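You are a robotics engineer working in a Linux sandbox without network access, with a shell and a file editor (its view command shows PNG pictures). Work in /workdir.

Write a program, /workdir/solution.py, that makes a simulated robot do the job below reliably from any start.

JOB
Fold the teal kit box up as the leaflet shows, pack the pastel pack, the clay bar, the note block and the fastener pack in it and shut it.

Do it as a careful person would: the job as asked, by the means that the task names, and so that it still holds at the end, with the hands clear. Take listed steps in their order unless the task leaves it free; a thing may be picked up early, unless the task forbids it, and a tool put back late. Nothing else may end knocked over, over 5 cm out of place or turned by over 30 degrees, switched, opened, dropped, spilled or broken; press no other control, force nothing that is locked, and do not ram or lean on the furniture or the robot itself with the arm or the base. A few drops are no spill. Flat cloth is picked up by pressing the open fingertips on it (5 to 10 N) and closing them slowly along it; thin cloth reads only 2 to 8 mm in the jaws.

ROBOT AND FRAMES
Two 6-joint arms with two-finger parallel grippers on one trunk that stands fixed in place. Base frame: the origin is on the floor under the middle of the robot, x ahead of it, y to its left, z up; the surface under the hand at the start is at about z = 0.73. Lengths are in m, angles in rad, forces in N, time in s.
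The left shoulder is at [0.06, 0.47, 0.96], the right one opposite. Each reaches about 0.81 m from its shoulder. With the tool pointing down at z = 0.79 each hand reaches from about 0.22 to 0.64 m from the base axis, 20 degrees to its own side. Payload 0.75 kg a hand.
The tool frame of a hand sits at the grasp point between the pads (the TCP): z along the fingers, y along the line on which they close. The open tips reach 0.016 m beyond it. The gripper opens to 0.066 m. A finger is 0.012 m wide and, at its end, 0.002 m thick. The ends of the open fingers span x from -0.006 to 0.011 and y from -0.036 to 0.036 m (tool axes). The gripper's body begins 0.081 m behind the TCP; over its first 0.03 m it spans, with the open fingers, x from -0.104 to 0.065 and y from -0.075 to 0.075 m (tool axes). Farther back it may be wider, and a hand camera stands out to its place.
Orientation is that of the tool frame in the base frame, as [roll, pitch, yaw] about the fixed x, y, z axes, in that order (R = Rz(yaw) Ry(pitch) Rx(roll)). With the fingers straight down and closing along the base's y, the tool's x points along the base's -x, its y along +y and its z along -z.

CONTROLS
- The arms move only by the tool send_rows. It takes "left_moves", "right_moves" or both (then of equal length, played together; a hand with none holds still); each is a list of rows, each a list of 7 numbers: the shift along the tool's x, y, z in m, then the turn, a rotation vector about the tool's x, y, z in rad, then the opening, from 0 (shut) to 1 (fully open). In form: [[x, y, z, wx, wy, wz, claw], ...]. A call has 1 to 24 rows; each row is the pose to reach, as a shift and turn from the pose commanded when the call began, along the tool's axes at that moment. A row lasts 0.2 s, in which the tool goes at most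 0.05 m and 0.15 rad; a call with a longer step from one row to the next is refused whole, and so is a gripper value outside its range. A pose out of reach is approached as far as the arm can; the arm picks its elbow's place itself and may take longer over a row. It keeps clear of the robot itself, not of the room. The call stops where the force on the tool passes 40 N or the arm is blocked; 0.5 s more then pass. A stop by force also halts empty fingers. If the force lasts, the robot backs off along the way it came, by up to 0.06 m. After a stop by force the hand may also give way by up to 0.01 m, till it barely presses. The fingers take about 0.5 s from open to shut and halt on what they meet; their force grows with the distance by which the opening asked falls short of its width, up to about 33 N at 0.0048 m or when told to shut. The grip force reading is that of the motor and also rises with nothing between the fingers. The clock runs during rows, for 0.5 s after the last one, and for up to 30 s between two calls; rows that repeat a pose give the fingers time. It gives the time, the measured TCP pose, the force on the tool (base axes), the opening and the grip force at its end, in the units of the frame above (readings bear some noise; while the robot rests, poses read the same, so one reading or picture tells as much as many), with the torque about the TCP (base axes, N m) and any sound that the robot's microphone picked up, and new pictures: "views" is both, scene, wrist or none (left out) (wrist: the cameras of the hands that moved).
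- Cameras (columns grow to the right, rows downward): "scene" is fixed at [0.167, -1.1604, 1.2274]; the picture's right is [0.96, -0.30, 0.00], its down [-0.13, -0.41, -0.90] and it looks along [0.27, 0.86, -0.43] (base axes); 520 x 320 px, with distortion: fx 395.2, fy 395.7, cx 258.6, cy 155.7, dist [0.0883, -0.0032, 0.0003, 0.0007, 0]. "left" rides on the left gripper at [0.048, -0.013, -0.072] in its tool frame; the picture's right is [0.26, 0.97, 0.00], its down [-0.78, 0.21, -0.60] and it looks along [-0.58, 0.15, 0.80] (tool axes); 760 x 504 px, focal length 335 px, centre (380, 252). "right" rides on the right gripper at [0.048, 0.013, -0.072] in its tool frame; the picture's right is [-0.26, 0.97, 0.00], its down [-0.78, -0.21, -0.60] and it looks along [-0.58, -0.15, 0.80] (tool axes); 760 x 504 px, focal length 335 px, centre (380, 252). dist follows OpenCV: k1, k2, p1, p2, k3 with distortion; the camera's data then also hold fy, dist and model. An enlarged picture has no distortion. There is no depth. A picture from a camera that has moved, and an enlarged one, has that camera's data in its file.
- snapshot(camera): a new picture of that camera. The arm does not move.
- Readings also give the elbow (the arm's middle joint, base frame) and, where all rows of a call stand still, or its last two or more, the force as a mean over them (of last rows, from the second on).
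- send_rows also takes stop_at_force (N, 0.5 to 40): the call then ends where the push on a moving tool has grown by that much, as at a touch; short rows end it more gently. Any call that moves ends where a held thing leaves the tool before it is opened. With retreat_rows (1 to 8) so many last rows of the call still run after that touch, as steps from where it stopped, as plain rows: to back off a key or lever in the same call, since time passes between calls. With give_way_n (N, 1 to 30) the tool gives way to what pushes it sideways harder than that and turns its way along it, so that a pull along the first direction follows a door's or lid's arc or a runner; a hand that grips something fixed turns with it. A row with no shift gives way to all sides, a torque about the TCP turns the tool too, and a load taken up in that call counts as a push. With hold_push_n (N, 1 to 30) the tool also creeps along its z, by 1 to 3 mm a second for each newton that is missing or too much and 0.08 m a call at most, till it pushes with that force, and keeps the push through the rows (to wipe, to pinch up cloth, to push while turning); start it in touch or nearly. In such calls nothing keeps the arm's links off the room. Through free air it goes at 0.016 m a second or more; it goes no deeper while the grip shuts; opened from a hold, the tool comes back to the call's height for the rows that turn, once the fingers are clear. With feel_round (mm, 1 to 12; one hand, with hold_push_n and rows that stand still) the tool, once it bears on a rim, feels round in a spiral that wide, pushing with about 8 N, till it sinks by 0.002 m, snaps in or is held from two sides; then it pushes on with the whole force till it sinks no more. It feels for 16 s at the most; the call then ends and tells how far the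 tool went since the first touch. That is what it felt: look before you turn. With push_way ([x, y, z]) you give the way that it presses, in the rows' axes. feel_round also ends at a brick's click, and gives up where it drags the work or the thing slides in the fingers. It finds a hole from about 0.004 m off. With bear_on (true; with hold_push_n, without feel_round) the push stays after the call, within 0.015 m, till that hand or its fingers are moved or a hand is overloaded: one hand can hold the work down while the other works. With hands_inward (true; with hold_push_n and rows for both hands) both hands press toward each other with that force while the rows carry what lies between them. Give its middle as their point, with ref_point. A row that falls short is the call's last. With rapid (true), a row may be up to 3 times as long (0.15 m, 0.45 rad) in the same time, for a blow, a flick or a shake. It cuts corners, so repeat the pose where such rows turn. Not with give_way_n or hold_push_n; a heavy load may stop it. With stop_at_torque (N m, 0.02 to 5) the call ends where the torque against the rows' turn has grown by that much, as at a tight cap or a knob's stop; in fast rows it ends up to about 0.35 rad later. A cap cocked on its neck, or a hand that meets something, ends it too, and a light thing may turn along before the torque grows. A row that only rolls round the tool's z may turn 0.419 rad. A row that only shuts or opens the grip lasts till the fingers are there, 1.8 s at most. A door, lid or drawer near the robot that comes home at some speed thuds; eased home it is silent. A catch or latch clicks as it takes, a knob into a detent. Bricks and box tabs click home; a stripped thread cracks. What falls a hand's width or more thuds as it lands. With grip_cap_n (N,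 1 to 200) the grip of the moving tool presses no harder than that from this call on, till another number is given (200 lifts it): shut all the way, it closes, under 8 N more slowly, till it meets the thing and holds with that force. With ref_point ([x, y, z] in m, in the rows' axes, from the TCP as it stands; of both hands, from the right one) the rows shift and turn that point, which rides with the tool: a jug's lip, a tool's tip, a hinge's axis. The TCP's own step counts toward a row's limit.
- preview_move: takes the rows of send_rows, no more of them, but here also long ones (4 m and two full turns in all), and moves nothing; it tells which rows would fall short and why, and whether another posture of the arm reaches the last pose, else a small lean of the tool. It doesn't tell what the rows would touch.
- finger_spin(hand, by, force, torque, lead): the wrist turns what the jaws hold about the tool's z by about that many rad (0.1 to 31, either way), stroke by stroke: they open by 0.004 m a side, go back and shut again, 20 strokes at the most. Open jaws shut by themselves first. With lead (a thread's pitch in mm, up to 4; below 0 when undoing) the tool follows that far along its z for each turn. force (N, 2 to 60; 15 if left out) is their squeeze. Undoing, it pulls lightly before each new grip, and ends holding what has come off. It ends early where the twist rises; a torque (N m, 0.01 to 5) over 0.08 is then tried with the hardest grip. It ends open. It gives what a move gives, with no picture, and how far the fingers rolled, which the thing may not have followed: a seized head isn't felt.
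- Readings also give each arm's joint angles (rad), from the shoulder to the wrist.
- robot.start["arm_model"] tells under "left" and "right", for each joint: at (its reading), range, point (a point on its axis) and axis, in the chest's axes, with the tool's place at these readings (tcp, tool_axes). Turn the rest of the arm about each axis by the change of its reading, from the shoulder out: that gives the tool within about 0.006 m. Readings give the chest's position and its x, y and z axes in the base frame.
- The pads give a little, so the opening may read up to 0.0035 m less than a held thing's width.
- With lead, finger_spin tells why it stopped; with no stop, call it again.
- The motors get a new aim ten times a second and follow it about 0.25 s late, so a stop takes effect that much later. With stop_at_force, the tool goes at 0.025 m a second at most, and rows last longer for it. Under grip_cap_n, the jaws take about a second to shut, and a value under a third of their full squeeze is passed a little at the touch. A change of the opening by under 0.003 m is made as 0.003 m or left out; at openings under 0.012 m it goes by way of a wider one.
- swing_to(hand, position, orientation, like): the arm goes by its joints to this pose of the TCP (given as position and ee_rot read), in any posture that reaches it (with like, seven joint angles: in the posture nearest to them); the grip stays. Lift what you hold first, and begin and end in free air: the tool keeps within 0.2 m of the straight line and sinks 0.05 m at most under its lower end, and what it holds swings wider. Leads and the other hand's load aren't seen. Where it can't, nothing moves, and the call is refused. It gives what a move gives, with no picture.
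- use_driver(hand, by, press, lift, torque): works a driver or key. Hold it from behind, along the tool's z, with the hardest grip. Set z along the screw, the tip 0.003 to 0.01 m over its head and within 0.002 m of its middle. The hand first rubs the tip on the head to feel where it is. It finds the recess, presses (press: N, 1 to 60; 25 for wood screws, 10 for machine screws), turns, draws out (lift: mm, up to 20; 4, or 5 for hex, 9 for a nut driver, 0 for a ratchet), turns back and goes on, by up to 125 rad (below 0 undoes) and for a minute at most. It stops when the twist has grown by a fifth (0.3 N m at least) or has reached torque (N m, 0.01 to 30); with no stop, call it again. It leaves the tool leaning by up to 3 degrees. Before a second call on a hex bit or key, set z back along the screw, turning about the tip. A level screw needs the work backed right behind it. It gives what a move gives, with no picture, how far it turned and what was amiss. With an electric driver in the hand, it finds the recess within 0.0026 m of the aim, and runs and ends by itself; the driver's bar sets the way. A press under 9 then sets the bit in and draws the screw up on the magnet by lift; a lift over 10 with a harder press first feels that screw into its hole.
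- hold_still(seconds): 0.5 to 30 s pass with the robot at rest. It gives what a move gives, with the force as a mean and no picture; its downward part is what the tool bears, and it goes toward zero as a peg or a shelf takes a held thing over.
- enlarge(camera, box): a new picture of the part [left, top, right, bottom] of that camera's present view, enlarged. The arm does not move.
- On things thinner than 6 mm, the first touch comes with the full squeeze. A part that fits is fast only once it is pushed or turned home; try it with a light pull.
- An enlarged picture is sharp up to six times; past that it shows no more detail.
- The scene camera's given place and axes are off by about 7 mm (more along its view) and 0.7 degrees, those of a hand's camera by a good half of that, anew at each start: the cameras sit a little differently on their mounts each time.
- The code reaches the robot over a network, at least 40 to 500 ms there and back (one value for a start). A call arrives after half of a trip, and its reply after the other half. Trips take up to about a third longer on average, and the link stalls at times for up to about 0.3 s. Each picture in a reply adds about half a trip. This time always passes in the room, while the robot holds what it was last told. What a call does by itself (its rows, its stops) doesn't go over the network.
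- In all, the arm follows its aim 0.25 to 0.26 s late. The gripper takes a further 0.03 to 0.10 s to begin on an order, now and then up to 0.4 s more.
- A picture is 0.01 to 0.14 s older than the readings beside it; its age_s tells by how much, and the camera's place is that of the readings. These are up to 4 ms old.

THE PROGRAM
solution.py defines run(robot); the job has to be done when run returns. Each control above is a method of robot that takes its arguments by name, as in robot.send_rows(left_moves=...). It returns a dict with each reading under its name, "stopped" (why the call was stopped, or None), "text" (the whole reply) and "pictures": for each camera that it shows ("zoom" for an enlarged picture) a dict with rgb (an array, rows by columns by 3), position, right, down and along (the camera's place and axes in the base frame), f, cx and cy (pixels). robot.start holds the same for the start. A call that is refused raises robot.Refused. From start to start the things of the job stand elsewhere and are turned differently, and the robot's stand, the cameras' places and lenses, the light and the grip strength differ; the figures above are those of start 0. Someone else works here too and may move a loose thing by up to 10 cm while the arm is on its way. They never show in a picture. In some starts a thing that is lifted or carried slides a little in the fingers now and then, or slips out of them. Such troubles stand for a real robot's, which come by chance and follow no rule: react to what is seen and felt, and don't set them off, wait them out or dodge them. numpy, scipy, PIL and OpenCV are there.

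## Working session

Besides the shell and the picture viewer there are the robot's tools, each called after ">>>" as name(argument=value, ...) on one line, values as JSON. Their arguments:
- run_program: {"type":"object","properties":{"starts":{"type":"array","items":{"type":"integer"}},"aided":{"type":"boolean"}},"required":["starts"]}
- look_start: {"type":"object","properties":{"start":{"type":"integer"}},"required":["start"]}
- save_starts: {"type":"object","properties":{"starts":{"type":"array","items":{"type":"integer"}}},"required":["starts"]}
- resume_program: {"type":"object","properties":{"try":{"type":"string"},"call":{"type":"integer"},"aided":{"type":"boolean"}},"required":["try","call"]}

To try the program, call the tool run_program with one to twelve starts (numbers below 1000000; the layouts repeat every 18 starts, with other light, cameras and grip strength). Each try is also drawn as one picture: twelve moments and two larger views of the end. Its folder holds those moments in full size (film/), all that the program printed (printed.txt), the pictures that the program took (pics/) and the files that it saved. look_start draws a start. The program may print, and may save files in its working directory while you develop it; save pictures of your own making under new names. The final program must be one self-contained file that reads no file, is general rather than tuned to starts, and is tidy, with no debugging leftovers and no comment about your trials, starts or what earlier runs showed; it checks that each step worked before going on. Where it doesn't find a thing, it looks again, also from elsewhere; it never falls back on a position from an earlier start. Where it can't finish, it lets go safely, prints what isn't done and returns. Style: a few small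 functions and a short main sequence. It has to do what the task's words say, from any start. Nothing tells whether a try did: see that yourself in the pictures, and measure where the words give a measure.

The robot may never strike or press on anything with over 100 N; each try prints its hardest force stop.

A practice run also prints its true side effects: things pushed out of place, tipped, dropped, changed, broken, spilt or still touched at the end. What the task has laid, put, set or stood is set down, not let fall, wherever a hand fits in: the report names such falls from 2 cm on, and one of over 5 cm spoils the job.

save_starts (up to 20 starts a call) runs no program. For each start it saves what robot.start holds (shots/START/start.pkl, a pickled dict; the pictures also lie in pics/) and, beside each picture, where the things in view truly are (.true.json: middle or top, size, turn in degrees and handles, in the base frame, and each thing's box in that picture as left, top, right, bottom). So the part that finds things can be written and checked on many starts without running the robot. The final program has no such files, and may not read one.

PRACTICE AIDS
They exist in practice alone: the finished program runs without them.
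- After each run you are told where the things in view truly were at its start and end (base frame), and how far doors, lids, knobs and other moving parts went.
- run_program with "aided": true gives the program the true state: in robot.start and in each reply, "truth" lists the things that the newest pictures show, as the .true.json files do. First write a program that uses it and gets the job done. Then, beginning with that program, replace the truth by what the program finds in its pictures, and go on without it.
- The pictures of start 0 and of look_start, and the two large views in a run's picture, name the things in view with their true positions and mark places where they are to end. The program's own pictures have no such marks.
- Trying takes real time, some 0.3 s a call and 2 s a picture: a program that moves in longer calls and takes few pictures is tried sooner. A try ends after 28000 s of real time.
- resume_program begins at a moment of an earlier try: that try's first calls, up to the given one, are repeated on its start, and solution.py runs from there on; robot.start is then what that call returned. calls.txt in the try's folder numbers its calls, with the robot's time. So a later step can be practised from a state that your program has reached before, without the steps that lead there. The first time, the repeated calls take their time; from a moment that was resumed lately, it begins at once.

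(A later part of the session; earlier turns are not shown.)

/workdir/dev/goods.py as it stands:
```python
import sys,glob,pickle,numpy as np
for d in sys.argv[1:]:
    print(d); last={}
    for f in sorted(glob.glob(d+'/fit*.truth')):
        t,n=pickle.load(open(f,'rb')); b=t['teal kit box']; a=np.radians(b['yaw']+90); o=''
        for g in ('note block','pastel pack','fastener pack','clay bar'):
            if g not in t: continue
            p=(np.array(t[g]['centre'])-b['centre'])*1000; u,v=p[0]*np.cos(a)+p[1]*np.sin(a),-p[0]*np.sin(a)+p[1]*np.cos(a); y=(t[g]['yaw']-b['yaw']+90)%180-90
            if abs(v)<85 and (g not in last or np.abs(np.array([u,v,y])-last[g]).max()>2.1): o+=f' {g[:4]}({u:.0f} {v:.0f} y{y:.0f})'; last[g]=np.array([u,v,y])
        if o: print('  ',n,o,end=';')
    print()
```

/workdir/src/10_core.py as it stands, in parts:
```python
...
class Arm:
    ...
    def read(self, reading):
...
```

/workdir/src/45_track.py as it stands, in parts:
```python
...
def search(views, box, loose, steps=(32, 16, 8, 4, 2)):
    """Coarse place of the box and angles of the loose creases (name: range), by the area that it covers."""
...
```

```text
truly, parts that move: teal kit box back wall turns from 90 (shut) to 0 (open) degrees: -0 at the start, -4.5 to 90.6 on the way, 87.3 at the end; teal kit box right back ear turns from 90 (shut) to 0 (open) degrees: 0 at the start, -66.2 to 148.9 on the way, 89.4 at the end; teal kit box right side turns from 90 (shut) to 0 (open) degrees: 0 at the start, 0 to 156.8 on the way, 91.2 at the end; teal kit box right lid wing turns from 90 (shut) to 0 (open) degrees: 0 at the start, -1.3 to 152.2 on the way, 90.6 at the end; teal kit box lid turns from 90 (shut) to 0 (open) degrees: -0 at the start, -0.2 to 95.2 on the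 way, 95.2 at the end; teal kit box left back ear turns from 90 (shut) to 0 (open) degrees: 0 at the start, -28.3 to 159.1 on the way, 89.3 at the end; teal kit box front wall turns from 90 (shut) to 0 (open) degrees: -0 at the start, -0.1 to 90.7 on the way, 89.3 at the end; teal kit box left side turns from 90 (shut) to 0 (open) degrees: 0 at the start, 0 to 146.8 on the way, 89.6 at the end
steps 20 failed tries 1 real s 1116

start 19: the program ran to its end; ended at 2458 s after 1276 calls; force stops 3, the hardest at 44 N; side effects: none; picture: runs/077_start19/film.png
truly, at the start (base frame, m): teal kit box middle [0.364, -0.257, 0.731], turned -78.0 degrees; pastel pack middle [0.427, 0.095, 0.747], turned -85.0 degrees; teal kit box inside top [0.366, -0.256, 0.733], turned -78.0 degrees; clay bar middle [0.338, 0.087, 0.748], turned -85.0 degrees; note block middle [0.437, -0.007, 0.747], turned -85.0 degrees; fastener pack middle [0.347, -0.016, 0.748], turned -85.0 degrees; teal kit box right back ear middle [0.471, -0.339, 0.731], turned to 0.0 degrees (shut 90.0, open 0.0); teal kit box right side middle [0.386, -0.358, 0.731], turned to 0.0 degrees (shut 90.0, open 0.0); teal kit box back wall middle [0.451, -0.239, 0.731], turned to -0.0 degrees (shut 90.0, open 0.0); teal kit box right lid wing middle [0.554, -0.312, 0.731], turned to 0.0 degrees (shut 90.0, open 0.0); teal kit box right front ear middle [0.297, -0.376, 0.731], turned to -0.0 degrees (shut 90.0, open 0.0); teal kit box lid middle [0.532, -0.222, 0.731], turned to -0.0 degrees (shut 90.0, open 0.0); teal kit box front wall middle [0.278, -0.275, 0.731], turned to -0.0 degrees (shut 90.0, open 0.0); teal kit box wall top middle [0.254, -0.28, 0.731], turned to -0.0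 degrees (shut 90.0, open 0.0); teal kit box left back ear middle [0.429, -0.138, 0.731], turned to 0.0 degrees (shut 90.0, open 0.0); teal kit box inner wall middle [0.23, -0.285, 0.731], turned to 0.0 degrees (shut 90.0, open 0.0)
truly, at the end (base frame, m): teal kit box middle [0.327, -0.137, 0.731], turned -89.0 degrees; pastel pack middle [0.359, -0.112, 0.741], turned -90.0 degrees; teal kit box inside top [0.329, -0.137, 0.733], turned -89.0 degrees; clay bar middle [0.308, -0.107, 0.742], turned -89.0 degrees; note block middle [0.352, -0.181, 0.741], turned -90.0 degrees; fastener pack middle [0.305, -0.181, 0.742], turned -89.0 degrees; teal kit box wall top middle [0.263, -0.138, 0.774], turned to 91.1 degrees (shut 90.0, open 0.0); teal kit box lid middle [0.334, -0.137, 0.773], turned to 94.2 degrees (shut 90.0, open 0.0); teal kit box lid flap middle [0.272, -0.138, 0.755], turned to 85.3 degrees (shut 90.0, open 0.0); teal kit box left lid wing middle [0.331, -0.06, 0.757], turned to 88.0 degrees (shut 90.0, open 0.0); teal kit box inner wall middle [0.267, -0.138, 0.753], turned to 87.9 degrees (shut 90.0, open 0.0); teal kit box front wall middle [0.26, -0.138, 0.753], turned to 89.3 degrees (shut 90.0, open 0.0); teal kit box left side middle [0.326, -0.056, 0.753], turned to 90.4 degrees (shut 90.0, open 0.0); teal kit box right front ear middle [0.264, -0.192, 0.752], turned to 89.6 degrees (shut 90.0, open 0.0); teal kit box left back ear middle [0.39, -0.08, 0.753], turned to 89.5 degrees (shut 90.0, open 0.0); teal kit box back wall middle [0.395, -0.136, 0.753], turned to 87.1 degrees (shut 90.0, open 0.0)
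truly, parts that move: teal kit box right back ear turns from 90 (shut) to 0 (open) degrees: 0 at the start, -56.2 to 148.7 on the way, 89.4 at the end; teal kit box right side turns from 90 (shut) to 0 (open) degrees: 0 at the start, 0 to 153.7 on the way, 91 at the end; teal kit box back wall turns from 90 (shut) to 0 (open) degrees: -0 at the start, -2.1 to 90.6 on the way, 87.1 at the end; teal kit box right lid wing turns from 90 (shut) to 0 (open) degrees: 0 at the start, -1.2 to 153 on the way, 91.4 at the end; teal kit box right front ear turns from 90 (shut) to 0 (open) degrees: -0 at the start, -56.3 to 148 on the way, 89.6 at the end; teal kit box lid turns from 90 (shut) to 0 (open) degrees: -0 at the start, -0.5 to 94.2 on the way, 94.2 at the end; teal kit box front wall turns from 90 (shut) to 0 (open) degrees: -0 at the start, -0.1 to 90.7 on the way, 89.3 at the end; teal kit box wall top turns from 90 (shut) to 0 (open) degrees: -0 at the start, -0 to 93.8 on the way, 91.1 at the end
steps 20 failed tries 1 real s 1458

start 20: the program ran to its end; ended at 1763 s after 1084 calls; force stops 0; side effects: none; picture: runs/077_start20/film.png
truly, at the start (base frame, m): teal kit box middle [0.412, -0.139, 0.731], turned -105.0 degrees; pastel pack middle [0.473, 0.178, 0.747], turned -97.0 degrees; teal kit box inside top [0.414, -0.139, 0.733], turned -105.0 degrees; clay bar middle [0.384, 0.188, 0.748], turned -97.0 degrees; note block middle [0.461, 0.075, 0.747], turned -97.0 degrees; fastener pack middle [0.371, 0.086, 0.748], turned -97.0 degrees; school goods board middle [0.423, 0.138, 0.734], turned -97.0 degrees; teal kit box front wall middle [0.327, -0.116, 0.731], turned to -0.0 degrees (shut 90.0, open 0.0); teal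 kit box right side middle [0.385, -0.238, 0.731], turned to 0.0 degrees (shut 90.0, open 0.0); teal kit box wall top middle [0.303, -0.109, 0.731], turned to -0.0 degrees (shut 90.0, open 0.0); teal kit box right front ear middle [0.298, -0.215, 0.731], turned to -0.0 degrees (shut 90.0, open 0.0); teal kit box back wall middle [0.497, -0.161, 0.731], turned to -0.0 degrees (shut 90.0, open 0.0); teal kit box inner wall middle [0.279, -0.103, 0.731], turned to 0.0 degrees (shut 90.0, open 0.0); teal kit box left side middle [0.438, -0.039, 0.731], turned to 0.0 degrees (shut 90.0, open 0.0); teal kit box left front ear middle [0.351, -0.016, 0.731], turned to -0.0 degrees (shut 90.0, open 0.0); teal kit box right back ear middle [0.47, -0.261, 0.731], turned to 0.0 degrees (shut 90.0, open 0.0)
truly, at the end (base frame, m): teal kit box middle [0.319, -0.105, 0.731], turned -91.0 degrees; pastel pack middle [0.35, -0.079, 0.741], turned -91.0 degrees; teal kit box inside top [0.321, -0.105, 0.733], turned -91.0 degrees; clay bar middle [0.298, -0.068, 0.742], turned -91.0 degrees; note block middle [0.349, -0.149, 0.741], turned -91.0 degrees; fastener pack middle [0.298, -0.147, 0.742], turned -91.0 degrees; teal kit box wall top middle [0.256, -0.104, 0.775], turned to 88.2 degrees (shut 90.0, open 0.0); teal kit box lid middle [0.327, -0.105, 0.775], turned to 92.6 degrees (shut 90.0, open 0.0); teal kit box lid flap middle [0.264, -0.104, 0.758], turned to 86.8 degrees (shut 90.0, open 0.0); teal kit box inner wall middle [0.26, -0.104, 0.754], turned to 90.8 degrees (shut 90.0, open 0.0); teal kit box left lid wing middle [0.325, -0.028, 0.759], turned to 89.6 degrees (shut 90.0, open 0.0); teal kit box front wall middle [0.253, -0.104, 0.753], turned to 89.3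 degrees (shut 90.0, open 0.0); teal kit box left side middle [0.321, -0.023, 0.753], turned to 89.3 degrees (shut 90.0, open 0.0); teal kit box left back ear middle [0.384, -0.049, 0.753], turned to 89.6 degrees (shut 90.0, open 0.0); teal kit box right lid wing middle [0.322, -0.181, 0.759], turned to 92.5 degrees (shut 90.0, open 0.0); teal kit box back wall middle [0.387, -0.106, 0.753], turned to 87.0 degrees (shut 90.0, open 0.0)
truly, parts that move: teal kit box front wall turns from 90 (shut) to 0 (open) degrees: -0 at the start, -0.1 to 90.6 on the way, 89.3 at the end; teal kit box right side turns from 90 (shut) to 0 (open) degrees: 0 at the start, 0 to 146.7 on the way, 91.5 at the end; teal kit box wall top turns from 90 (shut) to 0 (open) degrees: -0 at the start, -0 to 91 on the way, 88.2 at the end; teal kit box right front ear turns from 90 (shut) to 0 (open) degrees: -0 at the start, -28.1 to 148.5 on the way, 89.6 at the end; teal kit box back wall turns from 90 (shut) to 0 (open) degrees: -0 at the start, -1.6 to 90.6 on the way, 87 at the end; teal kit box inner wall turns from 90 (shut) to 0 (open) degrees: 0 at the start, 0 to 110.2 on the way, 90.8 at the end; teal kit box left side turns from 90 (shut) to 0 (open) degrees: 0 at the start, 0 to 146.4 on the way, 89.3 at the end; teal kit box left front ear turns from 90 (shut) to 0 (open) degrees: -0 at the start, -27.9 to 148.9 on the way, 89.5 at the end
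steps 20 failed tries 1 real s 1116

start 21: the program ran to its end; ended at 1599 s after 889 calls; force stops 0; side effects: none; picture: runs/077_start21/film.png
truly, at the start (base frame, m): teal kit box middle [0.324, -0.123, 0.731], turned -85.0 degrees; pastel pack middle [0.394, 0.191, 0.747], turned -97.0 degrees; teal kit box inside top [0.326, -0.123, 0.733], turned -85.0 degrees; clay bar middle [0.305, 0.203, 0.748], turned -97.0 degrees; note block middle [0.381, 0.089, 0.747], turned -97.0 degrees; fastener pack middle [0.292, 0.101, 0.748], turned -97.0 degrees; school goods board middle [0.344, 0.152, 0.734], turned -97.0 degrees; teal kit box left side middle [0.314, -0.021, 0.731], turned to 0.0 degrees (shut 90.0, open 0.0); teal kit box left front ear middle [0.224, -0.03, 0.731], turned to -0.0 degrees (shut 90.0, open 0.0); teal kit box front wall middle [0.236, -0.132, 0.731], turned to -0.0 degrees (shut 90.0, open 0.0); teal kit box wall top middle [0.212, -0.134, 0.731], turned to -0.0 degrees (shut 90.0, open 0.0); teal kit box left back ear middle [0.402, -0.013, 0.731], turned to 0.0 degrees (shut 90.0, open 0.0); teal kit box inner wall middle [0.187, -0.137, 0.731], turned to 0.0 degrees (shut 90.0, open 0.0); teal kit box back wall middle [0.412, -0.115, 0.731], turned to -0.0 degrees (shut 90.0, open 0.0); teal kit box left lid wing middle [0.489, -0.014, 0.731], turned to 0.0 degrees (shut 90.0, open 0.0); teal kit box right side middle [0.334, -0.226, 0.731], turned to 0.0 degrees (shut 90.0, open 0.0)
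truly, at the end (base frame, m): teal kit box middle [0.328, -0.101, 0.731], turned -94.0 degrees; pastel pack middle [0.362, -0.077, 0.741], turned -93.0 degrees; teal kit box inside top [0.33, -0.102, 0.733], turned -94.0 degrees; clay bar middle [0.31, -0.064, 0.742], turned -94.0 degrees; note block middle [0.358, -0.146, 0.741], turned -94.0 degrees; fastener pack middle [0.306, -0.144, 0.742], turned -94.0 degrees; teal kit box wall top middle [0.265, -0.097, 0.774], turned to 92.6 degrees (shut 90.0, open 0.0); teal kit box lid middle [0.335, -0.102, 0.773], turned to 94.6 degrees (shut 90.0, open 0.0); teal kit box lid flap middle [0.273, -0.098, 0.753], turned to 85.0 degrees (shut 90.0, open 0.0); teal kit box inner wall middle [0.269, -0.097, 0.753], turned to 86.5 degrees (shut 90.0, open 0.0); teal kit box front wall middle [0.262, -0.097, 0.753], turned to 89.3 degrees (shut 90.0, open 0.0); teal kit box left lid wing middle [0.339, -0.025, 0.756], turned to 88.5 degrees (shut 90.0, open 0.0); teal kit box left side middle [0.334, -0.02, 0.753], turned to 90.2 degrees (shut 90.0, open 0.0); teal kit box left back ear middle [0.395, -0.049, 0.753], turned to 89.9 degrees (shut 90.0, open 0.0); teal kit box right lid wing middle [0.328, -0.178, 0.756], turned to 91.7 degrees (shut 90.0, open 0.0); teal kit box back wall middle [0.396, -0.106, 0.753], turned to 87.2 degrees (shut 90.0, open 0.0)
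truly, parts that move: teal kit box left side turns from 90 (shut) to 0 (open) degrees: 0 at the start, 0 to 152.7 on the way, 90.2 at the end; teal kit box left front ear turns from 90 (shut) to 0 (open) degrees: -0 at the start, -52.8 to 148.5 on the way, 89.6 at the end; teal kit box front wall turns from 90 (shut) to 0 (open) degrees: -0 at the start, -0.1 to 90.7 on the way, 89.3 at the end; teal kit box wall top turns from 90 (shut) to 0 (open) degrees: -0 at the start, -0 to 96.6 on the way, 92.6 at the end; teal kit box left back ear turns from 90 (shut) to 0 (open) degrees: 0 at the start, -52.7 to 159.7 on the way, 89.9 at the end; teal kit box inner wall turns from 90 (shut) to 0 (open) degrees: 0 at the start, 0 to 109.1 on the way, 86.5 at the end; teal kit box back wall turns from 90 (shut) to 0 (open) degrees: -0 at the start, -3.5 to 90.6 on the way, 87.2 at the end; teal kit box left lid wing turns from 90 (shut) to 0 (open) degrees: 0 at the start, -0.2 to 153.7 on the way, 88.5 at the end
steps 20 failed tries 0 real s 1033

start 22: the program ran to its end; ended at 1816 s after 1098 calls; force stops 0; side effects: none; picture: runs/077_start22/film.png
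truly, at the start (base frame, m): teal kit box middle [0.377, -0.14, 0.731], turned -104.0 degrees; pastel pack middle [0.462, 0.193, 0.747], turned -80.0 degrees; teal kit box inside top [0.378, -0.141, 0.733], turned -104.0 degrees; clay bar middle [0.373, 0.178, 0.748], turned -80.0 degrees; note block middle [0.479, 0.092, 0.747], turned -80.0 degrees; fastener pack middle [0.39, 0.077, 0.748], turned -80.0 degrees; teal kit box front wall middle [0.291, -0.119, 0.731], turned to -0.0 degrees (shut 90.0, open 0.0); school goods board middle [0.425, 0.142, 0.734], turned -80.0 degrees; teal kit box left front ear middle [0.314, -0.019, 0.731], turned to -0.0 degrees (shut 90.0, open 0.0); teal kit box left side middle [0.401, -0.04, 0.731], turned to 0.0 degrees (shut 90.0, open 0.0); teal kit box wall top middle [0.267, -0.113, 0.731], turned to -0.0 degrees (shut 90.0, open 0.0); teal kit box inner wall middle [0.243, -0.107, 0.731], turned to -0.0 degrees (shut 90.0, open 0.0); teal kit box back wall middle [0.462, -0.161, 0.731], turned to -0.0 degrees (shut 90.0, open 0.0); teal kit box left back ear middle [0.486, -0.061, 0.731], turned to 0.0 degrees (shut 90.0, open 0.0); teal kit box right front ear middle [0.264, -0.219, 0.731], turned to -0.0 degrees (shut 90.0, open 0.0); teal kit box right side middle [0.352, -0.24, 0.731], turned to 0.0 degrees (shut 90.0, open 0.0)
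truly, at the end (base frame, m): teal kit box middle [0.326, -0.111, 0.731], turned -88.0 degrees; pastel pack middle [0.353, -0.085, 0.741], turned -88.0 degrees; teal kit box inside top [0.327, -0.111, 0.733], turned -88.0 degrees; clay bar middle [0.302, -0.08, 0.742], turned -88.0 degrees; note block middle [0.353, -0.153, 0.741], turned -87.0 degrees; fastener pack middle [0.303, -0.156, 0.742], turned -89.0 degrees; teal kit box wall top middle [0.262, -0.113, 0.775], turned to 87.2 degrees (shut 90.0, open 0.0); teal kit box lid middle [0.333, -0.111, 0.772], turned to 95.1 degrees (shut 90.0, open 0.0); teal kit box left front ear middle [0.261, -0.059, 0.753], turned to 89.5 degrees (shut 90.0, open 0.0); teal kit box left lid wing middle [0.328, -0.034, 0.756], turned to 90.8 degrees (shut 90.0, open 0.0); teal kit box inner wall middle [0.266, -0.113, 0.754], turned to 91.8 degrees (shut 90.0, open 0.0); teal kit box lid flap middle [0.27, -0.113, 0.752], turned to 84.4 degrees (shut 90.0, open 0.0); teal kit box front wall middle [0.259, -0.113, 0.753], turned to 89.3 degrees (shut 90.0, open 0.0); teal kit box left side middle [0.323, -0.03, 0.753], turned to 90.2 degrees (shut 90.0, open 0.0); teal kit box left back ear middle [0.387, -0.052, 0.753], turned to 89.4 degrees (shut 90.0, open 0.0); teal kit box back wall middle [0.393, -0.109, 0.753], turned to 87.2 degrees (shut 90.0, open 0.0)
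truly, parts that move: teal kit box front wall turns from 90 (shut) to 0 (open) degrees: -0 at the start, -0.1 to 90.7 on the way, 89.3 at the end; teal kit box left front ear turns from 90 (shut) to 0 (open) degrees: -0 at the start, -28.9 to 147.5 on the way, 89.5 at the end; teal kit box left side turns from 90 (shut) to 0 (open) degrees: 0 at the start, 0 to 146.8 on the way, 90.2 at the end; teal kit box wall top turns from 90 (shut) to 0 (open) degrees: -0 at the start, -0 to 91.9 on the way, 87.2 at the end; teal kit box inner wall turns from 90 (shut) to 0 (open) degrees: -0 at the start, -0 to 111.4 on the way, 91.8 at the end; teal kit box back wall turns from 90 (shut) to 0 (open) degrees: -0 at the start, -1.7 to 90.6 on the way, 87.2 at the end; teal kit box left back ear turns from 90 (shut) to 0 (open) degrees: 0 at the start, -28.9 to 151.2 on the way, 89.4 at the end; teal kit box right front ear turns from 90 (shut) to 0 (open) degrees: -0 at the start, -49.3 to 149.2 on the way, 89.6 at the end
steps 20 failed tries 0 real s 1159

start 23: the program ran to its end; ended at 1878 s after 958 calls; force stops 0; side effects: none; picture: runs/077_start23/film.png
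truly, at the start (base frame, m): teal kit box middle [0.37, -0.206, 0.731], turned -65.0 degrees; pastel pack middle [0.467, 0.152, 0.747], turned -90.0 degrees; teal kit box inside top [0.372, -0.205, 0.733], turned -65.0 degrees; clay bar middle [0.377, 0.152, 0.748], turned -90.0 degrees; note block middle [0.468, 0.049, 0.747], turned -90.0 degrees; fastener pack middle [0.378, 0.049, 0.748], turned -90.0 degrees; school goods board middle [0.423, 0.107, 0.734], turned -90.0 degrees; teal kit box back wall middle [0.45, -0.168, 0.731], turned to -0.0 degrees (shut 90.0, open 0.0); teal kit box front wall middle [0.29, -0.244, 0.731], turned to -0.0 degrees (shut 90.0, open 0.0); teal kit box left side middle [0.326, -0.113, 0.731], turned to 0.0 degrees (shut 90.0, open 0.0); teal kit box right side middle [0.414, -0.299, 0.731], turned to 0.0 degrees (shut 90.0, open 0.0); teal kit box wall top middle [0.268, -0.254, 0.731], turned to -0.0 degrees (shut 90.0, open 0.0); teal kit box left back ear middle [0.406, -0.076, 0.731], turned to 0.0 degrees (shut 90.0, open 0.0); teal kit box left front ear middle [0.245, -0.152, 0.731], turned to -0.0 degrees (shut 90.0, open 0.0); teal kit box inner wall middle [0.246, -0.265, 0.731], turned to -0.0 degrees (shut 90.0, open 0.0); teal kit box right back ear middle [0.493, -0.262, 0.731], turned to 0.0 degrees (shut 90.0, open 0.0)
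truly, at the end (base frame, m): teal kit box middle [0.329, -0.108, 0.731], turned -90.0 degrees; pastel pack middle [0.361, -0.08, 0.741], turned -90.0 degrees; teal kit box inside top [0.33, -0.108, 0.733], turned -90.0 degrees; clay bar middle [0.305, -0.076, 0.742], turned -91.0 degrees; note block middle [0.358, -0.152, 0.741], turned -90.0 degrees; fastener pack middle [0.309, -0.148, 0.742], turned -90.0 degrees; teal kit box wall top middle [0.265, -0.108, 0.775], turned to 89.7 degrees (shut 90.0, open 0.0); teal kit box lid middle [0.336, -0.108, 0.774], turned to 93.3 degrees (shut 90.0, open 0.0); teal kit box lid flap middle [0.273, -0.108, 0.756], turned to 86.1 degrees (shut 90.0, open 0.0); teal kit box left lid wing middle [0.333, -0.03, 0.758], turned to 87.4 degrees (shut 90.0, open 0.0); teal kit box inner wall middle [0.269, -0.108, 0.753], turned to 89.4 degrees (shut 90.0, open 0.0); teal kit box front wall middle [0.262, -0.108, 0.753], turned to 89.3 degrees (shut 90.0, open 0.0); teal kit box left side middle [0.329, -0.026, 0.753], turned to 89.6 degrees (shut 90.0, open 0.0); teal kit box right front ear middle [0.265, -0.161, 0.752], turned to 89.6 degrees (shut 90.0, open 0.0); teal kit box left back ear middle [0.392, -0.051, 0.753], turned to 89.3 degrees (shut 90.0, open 0.0); teal kit box back wall middle [0.396, -0.108, 0.753], turned to 87.1 degrees (shut 90.0, open 0.0)
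truly, parts that move: teal kit box back wall turns from 90 (shut) to 0 (open) degrees: -0 at the start, -1.2 to 90.6 on the way, 87.1 at the end; teal kit box front wall turns from 90 (shut) to 0 (open) degrees: -0 at the start, -0.1 to 90.7 on the way, 89.3 at the end; teal kit box left side turns from 90 (shut) to 0 (open) degrees: 0 at the start, 0 to 145 on the way, 89.6 at the end; teal kit box right side turns from 90 (shut) to 0 (open) degrees: 0 at the start, 0 to 146.7 on the way, 91.4 at the end; teal kit box wall top turns from 90 (shut) to 0 (open) degrees: -0 at the start, -0 to 97.9 on the way, 89.7 at the end; teal kit box left back ear turns from 90 (shut) to 0 (open) degrees: 0 at the start, -25.2 to 152.1 on the way, 89.3 at the end; teal kit box left front ear turns from 90 (shut) to 0 (open) degrees: -0 at the start, -25.2 to 149.3 on the way, 89.5 at the end; teal kit box inner wall turns from 90 (shut) to 0 (open) degrees: -0 at the start, -0 to 110.1 on the way, 89.4 at the end
steps 20 failed tries 0 real s 1139

start 24: the program ran to its end; ended at 1662 s after 938 calls; force stops 0; side effects: none; picture: runs/077_start24/film.png
truly, at the start (base frame, m): teal kit box middle [0.308, -0.13, 0.731], turned -83.0 degrees; pastel pack middle [0.387, 0.17, 0.747], turned -95.0 degrees; teal kit box inside top [0.309, -0.129, 0.733], turned -83.0 degrees; clay bar middle [0.298, 0.179, 0.748], turned -95.0 degrees; note block middle [0.378, 0.068, 0.747], turned -95.0 degrees; fastener pack middle [0.288, 0.076, 0.748], turned -95.0 degrees; teal kit box back wall middle [0.395, -0.119, 0.731], turned to -0.0 degrees (shut 90.0, open 0.0); teal kit box right back ear middle [0.406, -0.222, 0.731], turned to 0.0 degrees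 (shut 90.0, open 0.0); teal kit box lid middle [0.478, -0.11, 0.731], turned to -0.0 degrees (shut 90.0, open 0.0); teal kit box right side middle [0.319, -0.232, 0.731], turned to 0.0 degrees (shut 90.0, open 0.0); teal kit box right lid wing middle [0.491, -0.202, 0.731], turned to 0.0 degrees (shut 90.0, open 0.0); teal kit box left back ear middle [0.383, -0.017, 0.731], turned to 0.0 degrees (shut 90.0, open 0.0); teal kit box left lid wing middle [0.47, -0.017, 0.731], turned to 0.0 degrees (shut 90.0, open 0.0); teal kit box left side middle [0.296, -0.027, 0.731], turned to 0.0 degrees (shut 90.0, open 0.0); teal kit box lid flap middle [0.556, -0.101, 0.731], turned to 0.0 degrees (shut 90.0, open 0.0); teal kit box front wall middle [0.22, -0.14, 0.731], turned to -0.0 degrees (shut 90.0, open 0.0)
truly, at the end (base frame, m): teal kit box middle [0.329, -0.104, 0.731], turned -93.0 degrees; pastel pack middle [0.359, -0.081, 0.741], turned -93.0 degrees; teal kit box inside top [0.331, -0.104, 0.733], turned -93.0 degrees; clay bar middle [0.308, -0.072, 0.742], turned -93.0 degrees; note block middle [0.355, -0.152, 0.741], turned -93.0 degrees; fastener pack middle [0.305, -0.147, 0.742], turned -94.0 degrees; teal kit box wall top middle [0.266, -0.101, 0.775], turned to 85.5 degrees (shut 90.0, open 0.0); teal kit box lid middle [0.336, -0.104, 0.774], turned to 93.5 degrees (shut 90.0, open 0.0); teal kit box lid flap middle [0.274, -0.101, 0.756], turned to 86.0 degrees (shut 90.0, open 0.0); teal kit box inner wall middle [0.269, -0.101, 0.754], turned to 93.5 degrees (shut 90.0, open 0.0); teal kit box front wall middle [0.262, -0.1, 0.753], turned to 89.3 degrees (shut 90.0, open 0.0); teal kit box left lid wing middle [0.338, -0.028, 0.758], turned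 to 90.9 degrees (shut 90.0, open 0.0); teal kit box left side middle [0.333, -0.023, 0.753], turned to 91.0 degrees (shut 90.0, open 0.0); teal kit box right lid wing middle [0.329, -0.181, 0.758], turned to 91.7 degrees (shut 90.0, open 0.0); teal kit box left back ear middle [0.395, -0.051, 0.752], turned to 89.8 degrees (shut 90.0, open 0.0); teal kit box back wall middle [0.397, -0.108, 0.753], turned to 87.1 degrees (shut 90.0, open 0.0)
truly, parts that move: teal kit box back wall turns from 90 (shut) to 0 (open) degrees: -0 at the start, -2.3 to 90.6 on the way, 87.1 at the end; teal kit box right back ear turns from 90 (shut) to 0 (open) degrees: 0 at the start, -57 to 149 on the way, 89.4 at the end; teal kit box lid turns from 90 (shut) to 0 (open) degrees: -0 at the start, -0.4 to 93.5 on the way, 93.5 at the end; teal kit box right side turns from 90 (shut) to 0 (open) degrees: 0 at the start, 0 to 154.1 on the way, 91.6 at the end; teal kit box right lid wing turns from 90 (shut) to 0 (open) degrees: 0 at the start, -0.8 to 153.5 on the way, 91.7 at the end; teal kit box left back ear turns from 90 (shut) to 0 (open) degrees: 0 at the start, -40.9 to 154.8 on the way, 89.8 at the end; teal kit box left lid wing turns from 90 (shut) to 0 (open) degrees: 0 at the start, -0.3 to 153.1 on the way, 90.9 at the end; teal kit box left side turns from 90 (shut) to 0 (open) degrees: 0 at the start, 0 to 149.7 on the way, 91 at the end
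steps 20 failed tries 1 real s 1045

start 25: the program ran to its end; ended at 1518 s after 917 calls; force stops 0; side effects: none; picture: runs/077_start25/film.png
truly, at the start (base frame, m): teal kit box middle [0.335, -0.153, 0.731], turned -84.0 degrees; pastel pack middle [0.423, 0.202, 0.747], turned -82.0 degrees; teal kit box inside top [0.337, -0.152, 0.733], turned -84.0 degrees; clay bar middle [0.333, 0.19, 0.748], turned -82.0 degrees; note block middle [0.436, 0.1, 0.747], turned -82.0 degrees; fastener pack middle [0.347, 0.088, 0.748], turned -82.0 degrees; teal kit box back wall middle [0.423, -0.143, 0.731], turned to -0.0 degrees (shut 90.0, open 0.0); teal kit box left back ear middle [0.412, -0.041, 0.731], turned to 0.0 degrees (shut 90.0, open 0.0); teal kit box left side middle [0.325, -0.05, 0.731], turned to 0.0 degrees (shut 90.0, open 0.0); teal kit box lid middle [0.506, -0.135, 0.731], turned to -0.0 degrees (shut 90.0, open 0.0); teal kit box left lid wing middle [0.499, -0.042, 0.731], turned to 0.0 degrees (shut 90.0, open 0.0); teal kit box right back ear middle [0.433, -0.246, 0.731], turned to 0.0 degrees (shut 90.0, open 0.0); school goods board middle [0.384, 0.151, 0.734], turned -82.0 degrees; teal kit box right side middle [0.346, -0.255, 0.731], turned to 0.0 degrees (shut 90.0, open 0.0); teal kit box front wall middle [0.248, -0.162, 0.731], turned to -0.0 degrees (shut 90.0, open 0.0); teal kit box right lid wing middle [0.518, -0.227, 0.731], turned to 0.0 degrees (shut 90.0, open 0.0)
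truly, at the end (base frame, m): teal kit box middle [0.317, -0.102, 0.731], turned -93.0 degrees; pastel pack middle [0.349, -0.077, 0.741], turned -93.0 degrees; teal kit box inside top [0.319, -0.102, 0.733], turned -93.0 degrees; clay bar middle [0.296, -0.071, 0.742], turned -93.0 degrees; note block middle [0.343, -0.148, 0.741], turned -94.0 degrees; fastener pack middle [0.295, -0.143, 0.742], turned -93.0 degrees; teal kit box wall top middle [0.254, -0.099, 0.774], turned to 91.1 degrees (shut 90.0, open 0.0); teal kit box lid middle [0.324, -0.103, 0.772], turned to 94.7 degrees (shut 90.0, open 0.0); teal kit box lid flap middle [0.262, -0.099, 0.753], turned to 84.8 degrees (shut 90.0, open 0.0); teal kit box inner wall middle [0.258, -0.099, 0.753], turned to 88.0 degrees (shut 90.0, open 0.0); teal kit box front wall middle [0.251, -0.099, 0.753], turned to 89.3 degrees (shut 90.0, open 0.0); teal kit box left lid wing middle [0.327, -0.025, 0.756], turned to 88.1 degrees (shut 90.0, open 0.0); teal kit box left side middle [0.322, -0.021, 0.753], turned to 90.4 degrees (shut 90.0, open 0.0); teal kit box left back ear middle [0.384, -0.049, 0.753], turned to 89.4 degrees (shut 90.0, open 0.0); teal kit box right lid wing middle [0.318, -0.179, 0.756], turned to 90.7 degrees (shut 90.0, open 0.0); teal kit box back wall middle [0.385, -0.106, 0.753], turned to 87.2 degrees (shut 90.0, open 0.0)
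truly, parts that move: teal kit box back wall turns from 90 (shut) to 0 (open) degrees: -0 at the start, -2 to 90.6 on the way, 87.2 at the end; teal kit box left back ear turns from 90 (shut) to 0 (open) degrees: 0 at the start, -37.1 to 155 on the way, 89.4 at the end; teal kit box left side turns from 90 (shut) to 0 (open) degrees: 0 at the start, 0 to 148.6 on the way, 90.4 at the end; teal kit box lid turns from 90 (shut) to 0 (open) degrees: -0 at the start, -0.2 to 94.7 on the way, 94.7 at the end; teal kit box left lid wing turns from 90 (shut) to 0 (open) degrees: 0 at the start, -0.2 to 154.3 on the way, 88.1 at the end; teal kit box right back ear turns from 90 (shut) to 0 (open) degrees: 0 at the start, -49.2 to 149.1 on the way, 89.4 at the end; teal kit box right side turns from 90 (shut) to 0 (open) degrees: 0 at the start, 0 to 151.6 on the way, 91.6 at the end; teal kit box front wall turns from 90 (shut) to 0 (open) degrees: -0 at the start, -0.1 to 90.7 on the way, 89.3 at the end
steps 20 failed tries 0 real s 1020

start 26: the program ran to its end; ended at 1625 s after 983 calls; force stops 0; side effects: none; picture: runs/077_start26/film.png
truly, at the start (base frame, m): teal kit box middle [0.321, -0.14, 0.731], turned -86.0 degrees; pastel pack middle [0.421, 0.206, 0.747], turned -84.0 degrees; teal kit box inside top [0.323, -0.14, 0.733], turned -86.0 degrees; clay bar middle [0.332, 0.197, 0.748], turned -84.0 degrees; note block middle [0.432, 0.104, 0.747], turned -84.0 degrees; fastener pack middle [0.342, 0.094, 0.748], turned -84.0 degrees; teal kit box back wall middle [0.409, -0.134, 0.731], turned to -0.0 degrees (shut 90.0, open 0.0); teal kit box right back ear middle [0.416, -0.236, 0.731], turned to 0.0 degrees (shut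 90.0, open 0.0); teal kit box right side middle [0.329, -0.243, 0.731], turned to 0.0 degrees (shut 90.0, open 0.0); teal kit box lid middle [0.492, -0.128, 0.731], turned to -0.0 degrees (shut 90.0, open 0.0); teal kit box right lid wing middle [0.501, -0.22, 0.731], turned to 0.0 degrees (shut 90.0, open 0.0); teal kit box left back ear middle [0.401, -0.031, 0.731], turned to 0.0 degrees (shut 90.0, open 0.0); teal kit box left side middle [0.313, -0.037, 0.731], turned to 0.0 degrees (shut 90.0, open 0.0); teal kit box front wall middle [0.233, -0.147, 0.731], turned to -0.0 degrees (shut 90.0, open 0.0); school goods board middle [0.381, 0.157, 0.734], turned -84.0 degrees; teal kit box right front ear middle [0.239, -0.25, 0.731], turned to -0.0 degrees (shut 90.0, open 0.0)
truly, at the end (base frame, m): teal kit box middle [0.324, -0.103, 0.731], turned -95.0 degrees; pastel pack middle [0.355, -0.078, 0.741], turned -94.0 degrees; teal kit box inside top [0.326, -0.103, 0.733], turned -95.0 degrees; clay bar middle [0.304, -0.071, 0.742], turned -95.0 degrees; note block middle [0.351, -0.15, 0.741], turned -94.0 degrees; fastener pack middle [0.301, -0.146, 0.742], turned -96.0 degrees; teal kit box wall top middle [0.261, -0.097, 0.774], turned to 91.1 degrees (shut 90.0, open 0.0); teal kit box lid middle [0.331, -0.103, 0.774], turned to 93.0 degrees (shut 90.0, open 0.0); teal kit box lid flap middle [0.269, -0.098, 0.757], turned to 86.4 degrees (shut 90.0, open 0.0); teal kit box inner wall middle [0.265, -0.098, 0.753], turned to 87.9 degrees (shut 90.0, open 0.0); teal kit box front wall middle [0.258, -0.097, 0.753], turned to 89.3 degrees (shut 90.0, open 0.0); teal kit box left lid wing middle [0.335, -0.026, 0.758], turned to 88.9 degrees (shut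 90.0, open 0.0); teal kit box left side middle [0.331, -0.022, 0.753], turned to 90.4 degrees (shut 90.0, open 0.0); teal kit box right lid wing middle [0.322, -0.179, 0.758], turned to 91.9 degrees (shut 90.0, open 0.0); teal kit box left back ear middle [0.392, -0.051, 0.753], turned to 89.7 degrees (shut 90.0, open 0.0); teal kit box back wall middle [0.392, -0.109, 0.753], turned to 87.1 degrees (shut 90.0, open 0.0)
truly, parts that move: teal kit box back wall turns from 90 (shut) to 0 (open) degrees: -0 at the start, -2.2 to 90.6 on the way, 87.1 at the end; teal kit box right back ear turns from 90 (shut) to 0 (open) degrees: 0 at the start, -36.7 to 149.2 on the way, 89.4 at the end; teal kit box right side turns from 90 (shut) to 0 (open) degrees: 0 at the start, 0 to 148.3 on the way, 91.5 at the end; teal kit box lid turns from 90 (shut) to 0 (open) degrees: -0 at the start, -0.3 to 93 on the way, 93 at the end; teal kit box right lid wing turns from 90 (shut) to 0 (open) degrees: 0 at the start, -1.1 to 154 on the way, 91.9 at the end; teal kit box left back ear turns from 90 (shut) to 0 (open) degrees: 0 at the start, -44.4 to 157.5 on the way, 89.7 at the end; teal kit box left side turns from 90 (shut) to 0 (open) degrees: 0 at the start, 0 to 150.6 on the way, 90.4 at the end; teal kit box front wall turns from 90 (shut) to 0 (open) degrees: -0 at the start, -0.1 to 90.7 on the way, 89.3 at the end
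steps 20 failed tries 1 real s 1065
```

```bash
cd /workdir; for r in runs/077_start*; do echo "## $r"; grep -E "FAILED|   !|appeared [0-9]{2,}" $r/log.txt | grep -v -i "click" | cut -c1-190 | head -12; done
```

```text
## runs/077_start11
  FAILED pack the note block the note block has been moved
## runs/077_start18
  FAILED pack the clay bar the clay bar has been moved
## runs/077_start19
   ! 477 stopped in row 3 (right hand): the force on the tool passed its limit at 41 N (the readings are from after the stop); the commande
   ! 480 stopped in row 3 (right hand): the force on the tool passed its limit at 44 N (the readings are from after the stop); the commande
   ! 483 stopped in row 3 (right hand): the force on the tool passed its limit at 43 N (the readings are from after the stop); the commande
  FAILED lock the front wall the right hand is blocked
## runs/077_start20
  FAILED pack the note block the note block has been moved
## runs/077_start21
## runs/077_start22
## runs/077_start23
## runs/077_start24
  FAILED pack the note block the right hand cannot reach [432.  76. 836.]
## runs/077_start25
## runs/077_start26
   ! 737 stopped in row 6 (left hand): the held thing left the tool; the commanded pose is now the measured one
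  FAILED pack the note block stopped in row 6 (left hand): the held thing left the tool; the commanded pose is now the measured one
## runs/077_start9
```

```bash
cd /workdir && python3 - <<'EOF'
import glob,re
for d in sorted(glob.glob('runs/077_start*')):
    t=open(d+'/log.txt').read()
    parts=re.split(r'^== ',t,flags=re.M)[1:]
    o=[]
    for p in parts:
        head=p.split('\n')[0]; k,words=head.split(' ',1)
        n=len(re.findall(r'\] '+re.escape(words)+':',p)); b=p.count('  bring')
        if n>(2 if int(k)<2 else 1) or b>n+1: o.append(f'{k}:{n}t/{b-n}s')
    print(d[9:],o)
EOF
python3 dev/goods.py runs/077_start* | cut -c1-200 | paste - - | cut -c5-220
```

```text
start11 ['15:2t/0s']
start18 ['18:2t/0s']
start19 ['1:3t/1s', '2:1t/2s', '6:2t/2s', '7:1t/2s', '8:1t/3s', '9:1t/2s']
start20 ['0:4t/1s', '15:2t/0s']
start21 []
start22 ['0:5t/1s', '15:2t/0s']
start23 []
start24 ['15:2t/0s']
start25 []
start26 ['0:3t/0s', '15:2t/0s']
start9 ['0:5t/4s']
/077_start11	   784  note(26 -48 y0);   826  past(31 29 y0);   868  note(29 -49 y-2) fast(-19 -45 y-1);   908  clay(-23 31 y0);
/077_start18	   767  note(21 -44 y-2);   804  past(31 23 y1);   847  fast(-24 -40 y0);   942  clay(-21 28 y0);   1012  note(24 -43 y-2);
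/077_start19	   1062  note(24 -44 y-1);   1105  past(31 24 y0);   1161  fast(-23 -44 y0);   1204  clay(-18 30 y0);
/077_start20	   881  note(29 -44 y0);   929  past(29 26 y-1);   969  fast(-21 -43 y0);   1011  clay(-23 36 y1);
/077_start21	   706  note(31 -42 y0);   748  past(32 27 y1);   785  fast(-20 -43 y0);   821  clay(-21 36 y-1);
/077_start22	   848  note(27 -54 y1);   905  note(23 -42 y0);   953  past(26 25 y0);   990  fast(-22 -44 y0);   1031  clay(-23 33 y0);   1095  note(26 -43 y1) fast(-25 -44 y-1);
/077_start23	   746  note(26 -44 y0);   793  past(29 29 y0);   833  fast(-20 -40 y0);   888  past(32 28 y0) clay(-23 31 y-1);   955  note(29 -44 y0);
/077_start24	   756  note(27 -47 y0);   791  past(27 24 y0);   827  fast(-22 -44 y-1);   868  clay(-23 31 y0);
/077_start25	   738  note(26 -45 y0);   774  past(28 26 y0);   812  fast(-21 -42 y0);   852  clay(-24 31 y0);   914  past(31 27 y0);
/077_start26	   798  note(29 -46 y0);   838  past(28 26 y1);   878  fast(-20 -45 y-1);   917  clay(-23 29 y0);
/077_start9	   909  note(27 -45 y1);   970  past(29 27 y0);   1012  note(30 -48 y-4) fast(-18 -41 y-3);   1050  clay(-22 33 y-1);   1117  past(32 29 y-1);
```

```bash
cd /workdir && for s in 9 22 20; do echo "## $s"; sed -n '/^== 0/,/^== 1/p' runs/077_start$s/log.txt | grep -v "^  fit\|checkpoint\|appeared" | cut -c1-190; done
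```

```text
## 9
== 0 fold up the right side
  bring 325.5 -134.9 -5.3 to 310 -132.0
[73] turned:  box(2 8 -1 y-2 t0) |l 9 34 4 e -1 -1 -0 F -2 3 25 w0.9 g0 |r -20 -71 37 e -5 16 3 F 1 -1 -3 w56.0 g0
[86] fold up the right side:  box(1 -1 -1 y0 t0)
  bring 325.7 -125.7 -7.3 to 310 -131.3
  bring 314.3 -132.3 -7.6 to 310 -130.2
[122] turned:  box(1 8 0 y-0 t0) |l 8 34 4 e -2 -1 0 F -1 1 25 w1.6 g0 |r -18 -69 35 e -3 18 2 F 0 -1 -5 w56.0 g0
[135] fold up the right side:  box(-1 -1 0 y0 t0)
  bring 315.8 -122.6 -8.4 to 310 -130.5
  bring 313.4 -130.6 -8.9 to 310 -130.9
[168] turned:  box(4 6 0 y1 t0) |l 8 35 4 e -2 0 -0 F -3 2 26 w1.1 g0 |r -18 -70 38 e -3 16 4 F 0 -1 -5 w56.0 g0
[181] fold up the right side:  box(0 -2 0 y1 t0)
  bring 317.0 -123.5 -8.8 to 310 -130.3
  bring 313.3 -128.6 -9.1 to 310 -130.9
[214] turned: RS=36 box(5 5 0 y1 t0) |l 8 34 4 e -2 -1 0 F -1 1 24 w2.2 g0 |r -16 -81 33 e -1 6 -0 F 1 -8 -5 w57.1 g4
[227] fold up the right side: RS=13 box(0 -1 0 y0 t0)
  bring 317.8 -123.1 -8.3 to 310 -128.7
  bring 312.8 -127.4 -8.8 to 310 -129.3
[262] turned: RBE=-9 RFE=-9 RS=139 box(1 3 -1 y1 t0) |l 8 34 4 e -2 -1 -0 F -3 3 24 w2.0 g0 |r -18 -45 29 e -3 -1 -0 F -3 -7 16 w35.6 g0
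[267] set: RBE=-16 RFE=-16 RS=141 box(3 4 -1 y1 t0) |l 8 34 4 e -2 -1 -0 F -2 3 24 w2.0 g0 |r -16 -44 28 e -1 0 -1 F -3 -4 5 w35.8 g0
[280] fold up the right side: RBE=-7 RFE=-7 RS=84 box(-1 -1 -1 y0 t0)
== 1 fold up the left side
## 22
== 0 fold up the right side
  bring 374.1 -131.7 -13.2 to 310 -125
  bring 324.2 -122.9 -13.7 to 310 -125
[93] turned:  box(3 -8 -0 y-0 t0) |l 7 34 2 e -3 -1 -2 F -8 8 24 w0.0 g0 |r -18 -70 39 e -3 17 5 F 1 -2 -4 w55.9 g0
[106] fold up the right side:  box(3 -8 1 y-0 t0)
  bring 324.0 -122.2 -13.8 to 310 -125
[119] turned:  box(4 -10 -0 y-0 t0) |l 8 36 2 e -2 1 -2 F -6 7 22 w0.0 g0 |r -17 -69 39 e -2 17 5 F 0 -1 -5 w56.2 g0
[132] fold up the right side:  box(4 -8 1 y-1 t0)
  bring 323.5 -122.4 -13.8 to 310 -125
[145] turned:  box(4 -9 -0 y-1 t0) |l 7 35 2 e -3 0 -2 F -6 6 22 w0.0 g0 |r -18 -70 39 e -3 16 5 F 1 -1 -5 w55.9 g0
[158] fold up the right side:  box(3 -8 1 y-1 t0)
  bring 323.6 -122.2 -14.0 to 310 -125
[174] turned: RS=38 box(3 -9 -0 y-1 t0) |l 8 36 2 e -2 1 -2 F -7 8 24 w0.0 g0 |r -14 -88 31 e 1 -1 -3 F -1 -16 0 w59.3 g7
[187] fold up the right side: RS=14 box(3 -8 1 y-1 t0)
  bring 323.6 -123.2 -14.1 to 310 -125
[200] turned: RBE=-16 RFE=-16 RS=143 box(4 -9 -0 y-1 t0) |l 6 33 2 e -4 -2 -2 F -8 7 24 w0.0 g0 |r -15 -44 32 e 0 0 3 F -2 -8 19 w35.3 g0
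[203] set: RBE=-49 RFE=-49 RS=152 box(4 -9 -0 y-1 t0) |l 6 33 2 e -4 -2 -2 F -6 8 23 w0.0 g0 |r -15 -43 30 e 0 2 1 F -5 -11 18 w34.6 g0
[216] fold up the right side: RBE=-25 RFE=-25 RS=90 box(4 -8 1 y-1 t0)
== 1 fold up the left side
## 20
== 0 fold up the right side
  bring 415.5 -135.0 -14.6 to 310 -125
  bring 328.7 -124.1 -14.8 to 310 -125
[96] turned:  box(-5 -4 -0 y-0 t0) |l 7 34 3 e -3 -1 -1 F -5 7 23 w0.0 g0 |r -19 -71 39 e -4 16 6 F 0 -0 -4 w56.1 g0
[109] fold up the right side:  box(-5 -3 1 y-0 t0)
  bring 328.2 -123.4 -14.9 to 310 -125
[123] turned: RS=6 box(-4 -5 -0 y-0 t0) |l 8 34 3 e -2 -1 -1 F -7 8 26 w0.7 g0 |r -19 -68 39 e -4 19 5 F 1 -2 -4 w56.1 g0
[136] fold up the right side:  box(-5 -3 1 y0 t0)
  bring 328.8 -124.2 -15.1 to 310 -125
[150] turned: RS=60 box(-5 -4 -0 y-1 t0) |l 6 33 3 e -4 -2 -1 F -4 4 22 w0.0 g0 |r -15 -77 37 e -0 10 3 F 1 -7 -2 w56.8 g3
[163] fold up the right side: RS=27 box(-4 -2 1 y-1 t0)
  bring 328.1 -124.5 -15.2 to 310 -125
[179] turned: RBE=-12 RFE=-12 RS=142 box(-4 -3 -0 y-1 t0) |l 7 36 3 e -3 1 -1 F -3 4 20 w0.0 g0 |r -16 -44 32 e -1 1 3 F -1 -7 17 w35.7 g0
[184] set: RBE=-28 RFE=-28 RS=147 box(-3 -3 -0 y-1 t0) |l 7 36 3 e -3 1 -1 F -4 4 21 w0.0 g0 |r -16 -42 30 e -1 2 1 F -1 -1 14 w35.0 g0
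[197] fold up the right side: RBE=-13 RFE=-13 RS=87 box(-4 -2 1 y-1 t0)
== 1 fold up the left side
```

```bash
cd /workdir && python3 - <<'EOF'
import glob,re
for d in sorted(glob.glob('runs/06[7]_start*')+glob.glob('runs/07[67]_start*')):
    t=open(d+'/log.txt').read()
    parts=re.split(r'^== ',t,flags=re.M)[1:3]
    o=[]
    for p in parts:
        s=''
        for l in p.split('\n'):
            if 'turned:' in l and 'w5' in l or 'turned:' in l and 'w6' in l:
                m=re.search(r'[RL]S=(\d+)',l); s+=' '+(m.group(1) if m else '-')
        o.append(s.ljust(18))
    c=re.search(r'calibrated .*\[(.*)\]',t).group(1).split(); b=re.findall(r'bring (\S+) (\S+) (\S+)',parts[0])[-1]
    print(d[5:].ljust(12),*o,'z',c[3],'yaw',b[2],'roff',c[16:22])
EOF
grep -n "checkpoint 0" runs/077_start22/log.txt runs/077_start9/log.txt runs/077_start20/log.txt; sed -n 78,96p runs/077_start22/calls.txt
```

```text
067_start1    41                 36                z 731.9 yaw 12.0 roff ['11.6', '-4.4', '2.8', '-59.6', '-8.', '47.6']
067_start2    9                  28                z 730.6 yaw -13.6 roff ['-0.5', '-1.3', '-1.7', '25.1', '-26.9', '-9.3']
067_start3    11                 - 8               z 731.2 yaw 5.9 roff ['-1.9', '-0.5', '-4.5', '15.1', '-12.', '27.3']
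067_start4    40                 10                z 733.7 yaw -13.9 roff ['5.7', '-5.9', '-1.5', '37.8', '-12.3', '7.2']
067_start6    43                 29                z 732.8 yaw 6.1 roff ['-2.2', '-5.1', '0.6', '14.3', '10.8', '29.9']
067_start8    43                 29                z 731.4 yaw 4.0 roff ['3.1', '-7.2', '8.9', '1.7', '-20.9', '52.8']
076_start10   42                 28                z 731.4 yaw 17.2 roff ['-11.3', '-4.2', '2.6', '20.7', '-10.8', '11.']
076_start11   31                 30                z 730.5 yaw -1.7 roff ['10.4', '-16.4', '12.5', '-28.1', '2.5', '104.4']
076_start12   42                 33                z 730.9 yaw 0.2 roff ['-12.5', '1.2', '-5.8', '-10.4', '1.7', '-8.6']
076_start13   3 44               36                z 730.6 yaw -6.2 roff ['-7.2', '-4.3', '3.8', '0.3', '7.', '-24.6']
076_start14   46                 27                z 731.6 yaw -9.7 roff ['-8.3', '-5.5', '2.8', '57.3', '-44.4', '33.5']
076_start15   38                 24                z 732.1 yaw 15.6 roff ['21.7', '-2.8', '0.5', '-51.3', '17.3', '123.3']
076_start16   37                 33                z 729.9 yaw 2.8 roff ['-9.', '-13.4', '11.3', '4.1', '-23.3', '-17.3']
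076_start17   40                 33                z 730.1 yaw -13.6 roff ['-7.6', '-0.2', '-3.1', '14.6', '0.4', '-14.5']
076_start9    4 40              z 732.2 yaw -8.9 roff ['6.8', '-15.8', '2.1', '-12.1', '12.3', '-41.7']
077_start11   5                  26                z 732.3 yaw -1.6 roff ['12.5', '-2.8', '1.5', '-28.9', '10.4', '87.5']
077_start18   38                 30                z 729.8 yaw 10.0 roff ['-37.', '-0.8', '0.3', '52.', '44.1', '55.']
077_start19   42                 - 47              z 732. yaw 11.8 roff ['15.1', '-5.', '3.1', '-60.', '-8.2', '51.8']
077_start20   - 6 60             28                z 731.4 yaw -15.2 roff ['-0.4', '-2.5', '-1.6', '24.6', '-25.9', '-8.6']
077_start21   41                 28                z 730.6 yaw 5.9 roff ['-2.6', '-2.7', '-1.1', '14.4', '-14.8', '26.8']
077_start22   - - - 38           26                z 731.2 yaw -14.1 roff ['5.1', '-1.5', '-2.1', '38.3', '-14.7', '8.4']
077_start23   43                 27                z 732.3 yaw 24.9 roff ['7.5', '1.9', '-11.9', '16.6', '19.3', '8.2']
077_start24   40                 30                z 732.1 yaw 6.4 roff ['-3.7', '-6.1', '2.4', '14.9', '8.7', '27.7']
077_start25   44                 30                z 731.5 yaw 6.2 roff ['16.', '5.9', '-15.1', '-21.5', '-18.2', '-63.9']
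077_start26   3 60               34                z 731.7 yaw 4.0 roff ['3.2', '-6.3', '7.3', '2.4', '-20.3', '51.9']
077_start9    - - - 36           23                z 731.7 yaw -8.8 roff ['8.6', '0.9', '-8.2', '-13.3', '15.2', '-41.9']
runs/077_start22/log.txt:6:checkpoint 0 at call 60
runs/077_start9/log.txt:6:checkpoint 0 at call 60
runs/077_start20/log.txt:6:checkpoint 0 at call 60
78 116.9 s send_rows
79 117.0 s snapshot
80 117.6 s snapshot
81 117.8 s snapshot
82 121.1 s send_rows
83 125.3 s send_rows
84 126.7 s send_rows
85 126.8 s snapshot
86 128.1 s send_rows
87 129.3 s send_rows
88 131.9 s send_rows
89 133.3 s send_rows
90 134.7 s send_rows
91 136.1 s send_rows
92 137.5 s send_rows
93 137.6 s snapshot
94 139.9 s send_rows
95 140.9 s send_rows
96 142.7 s send_rows
```

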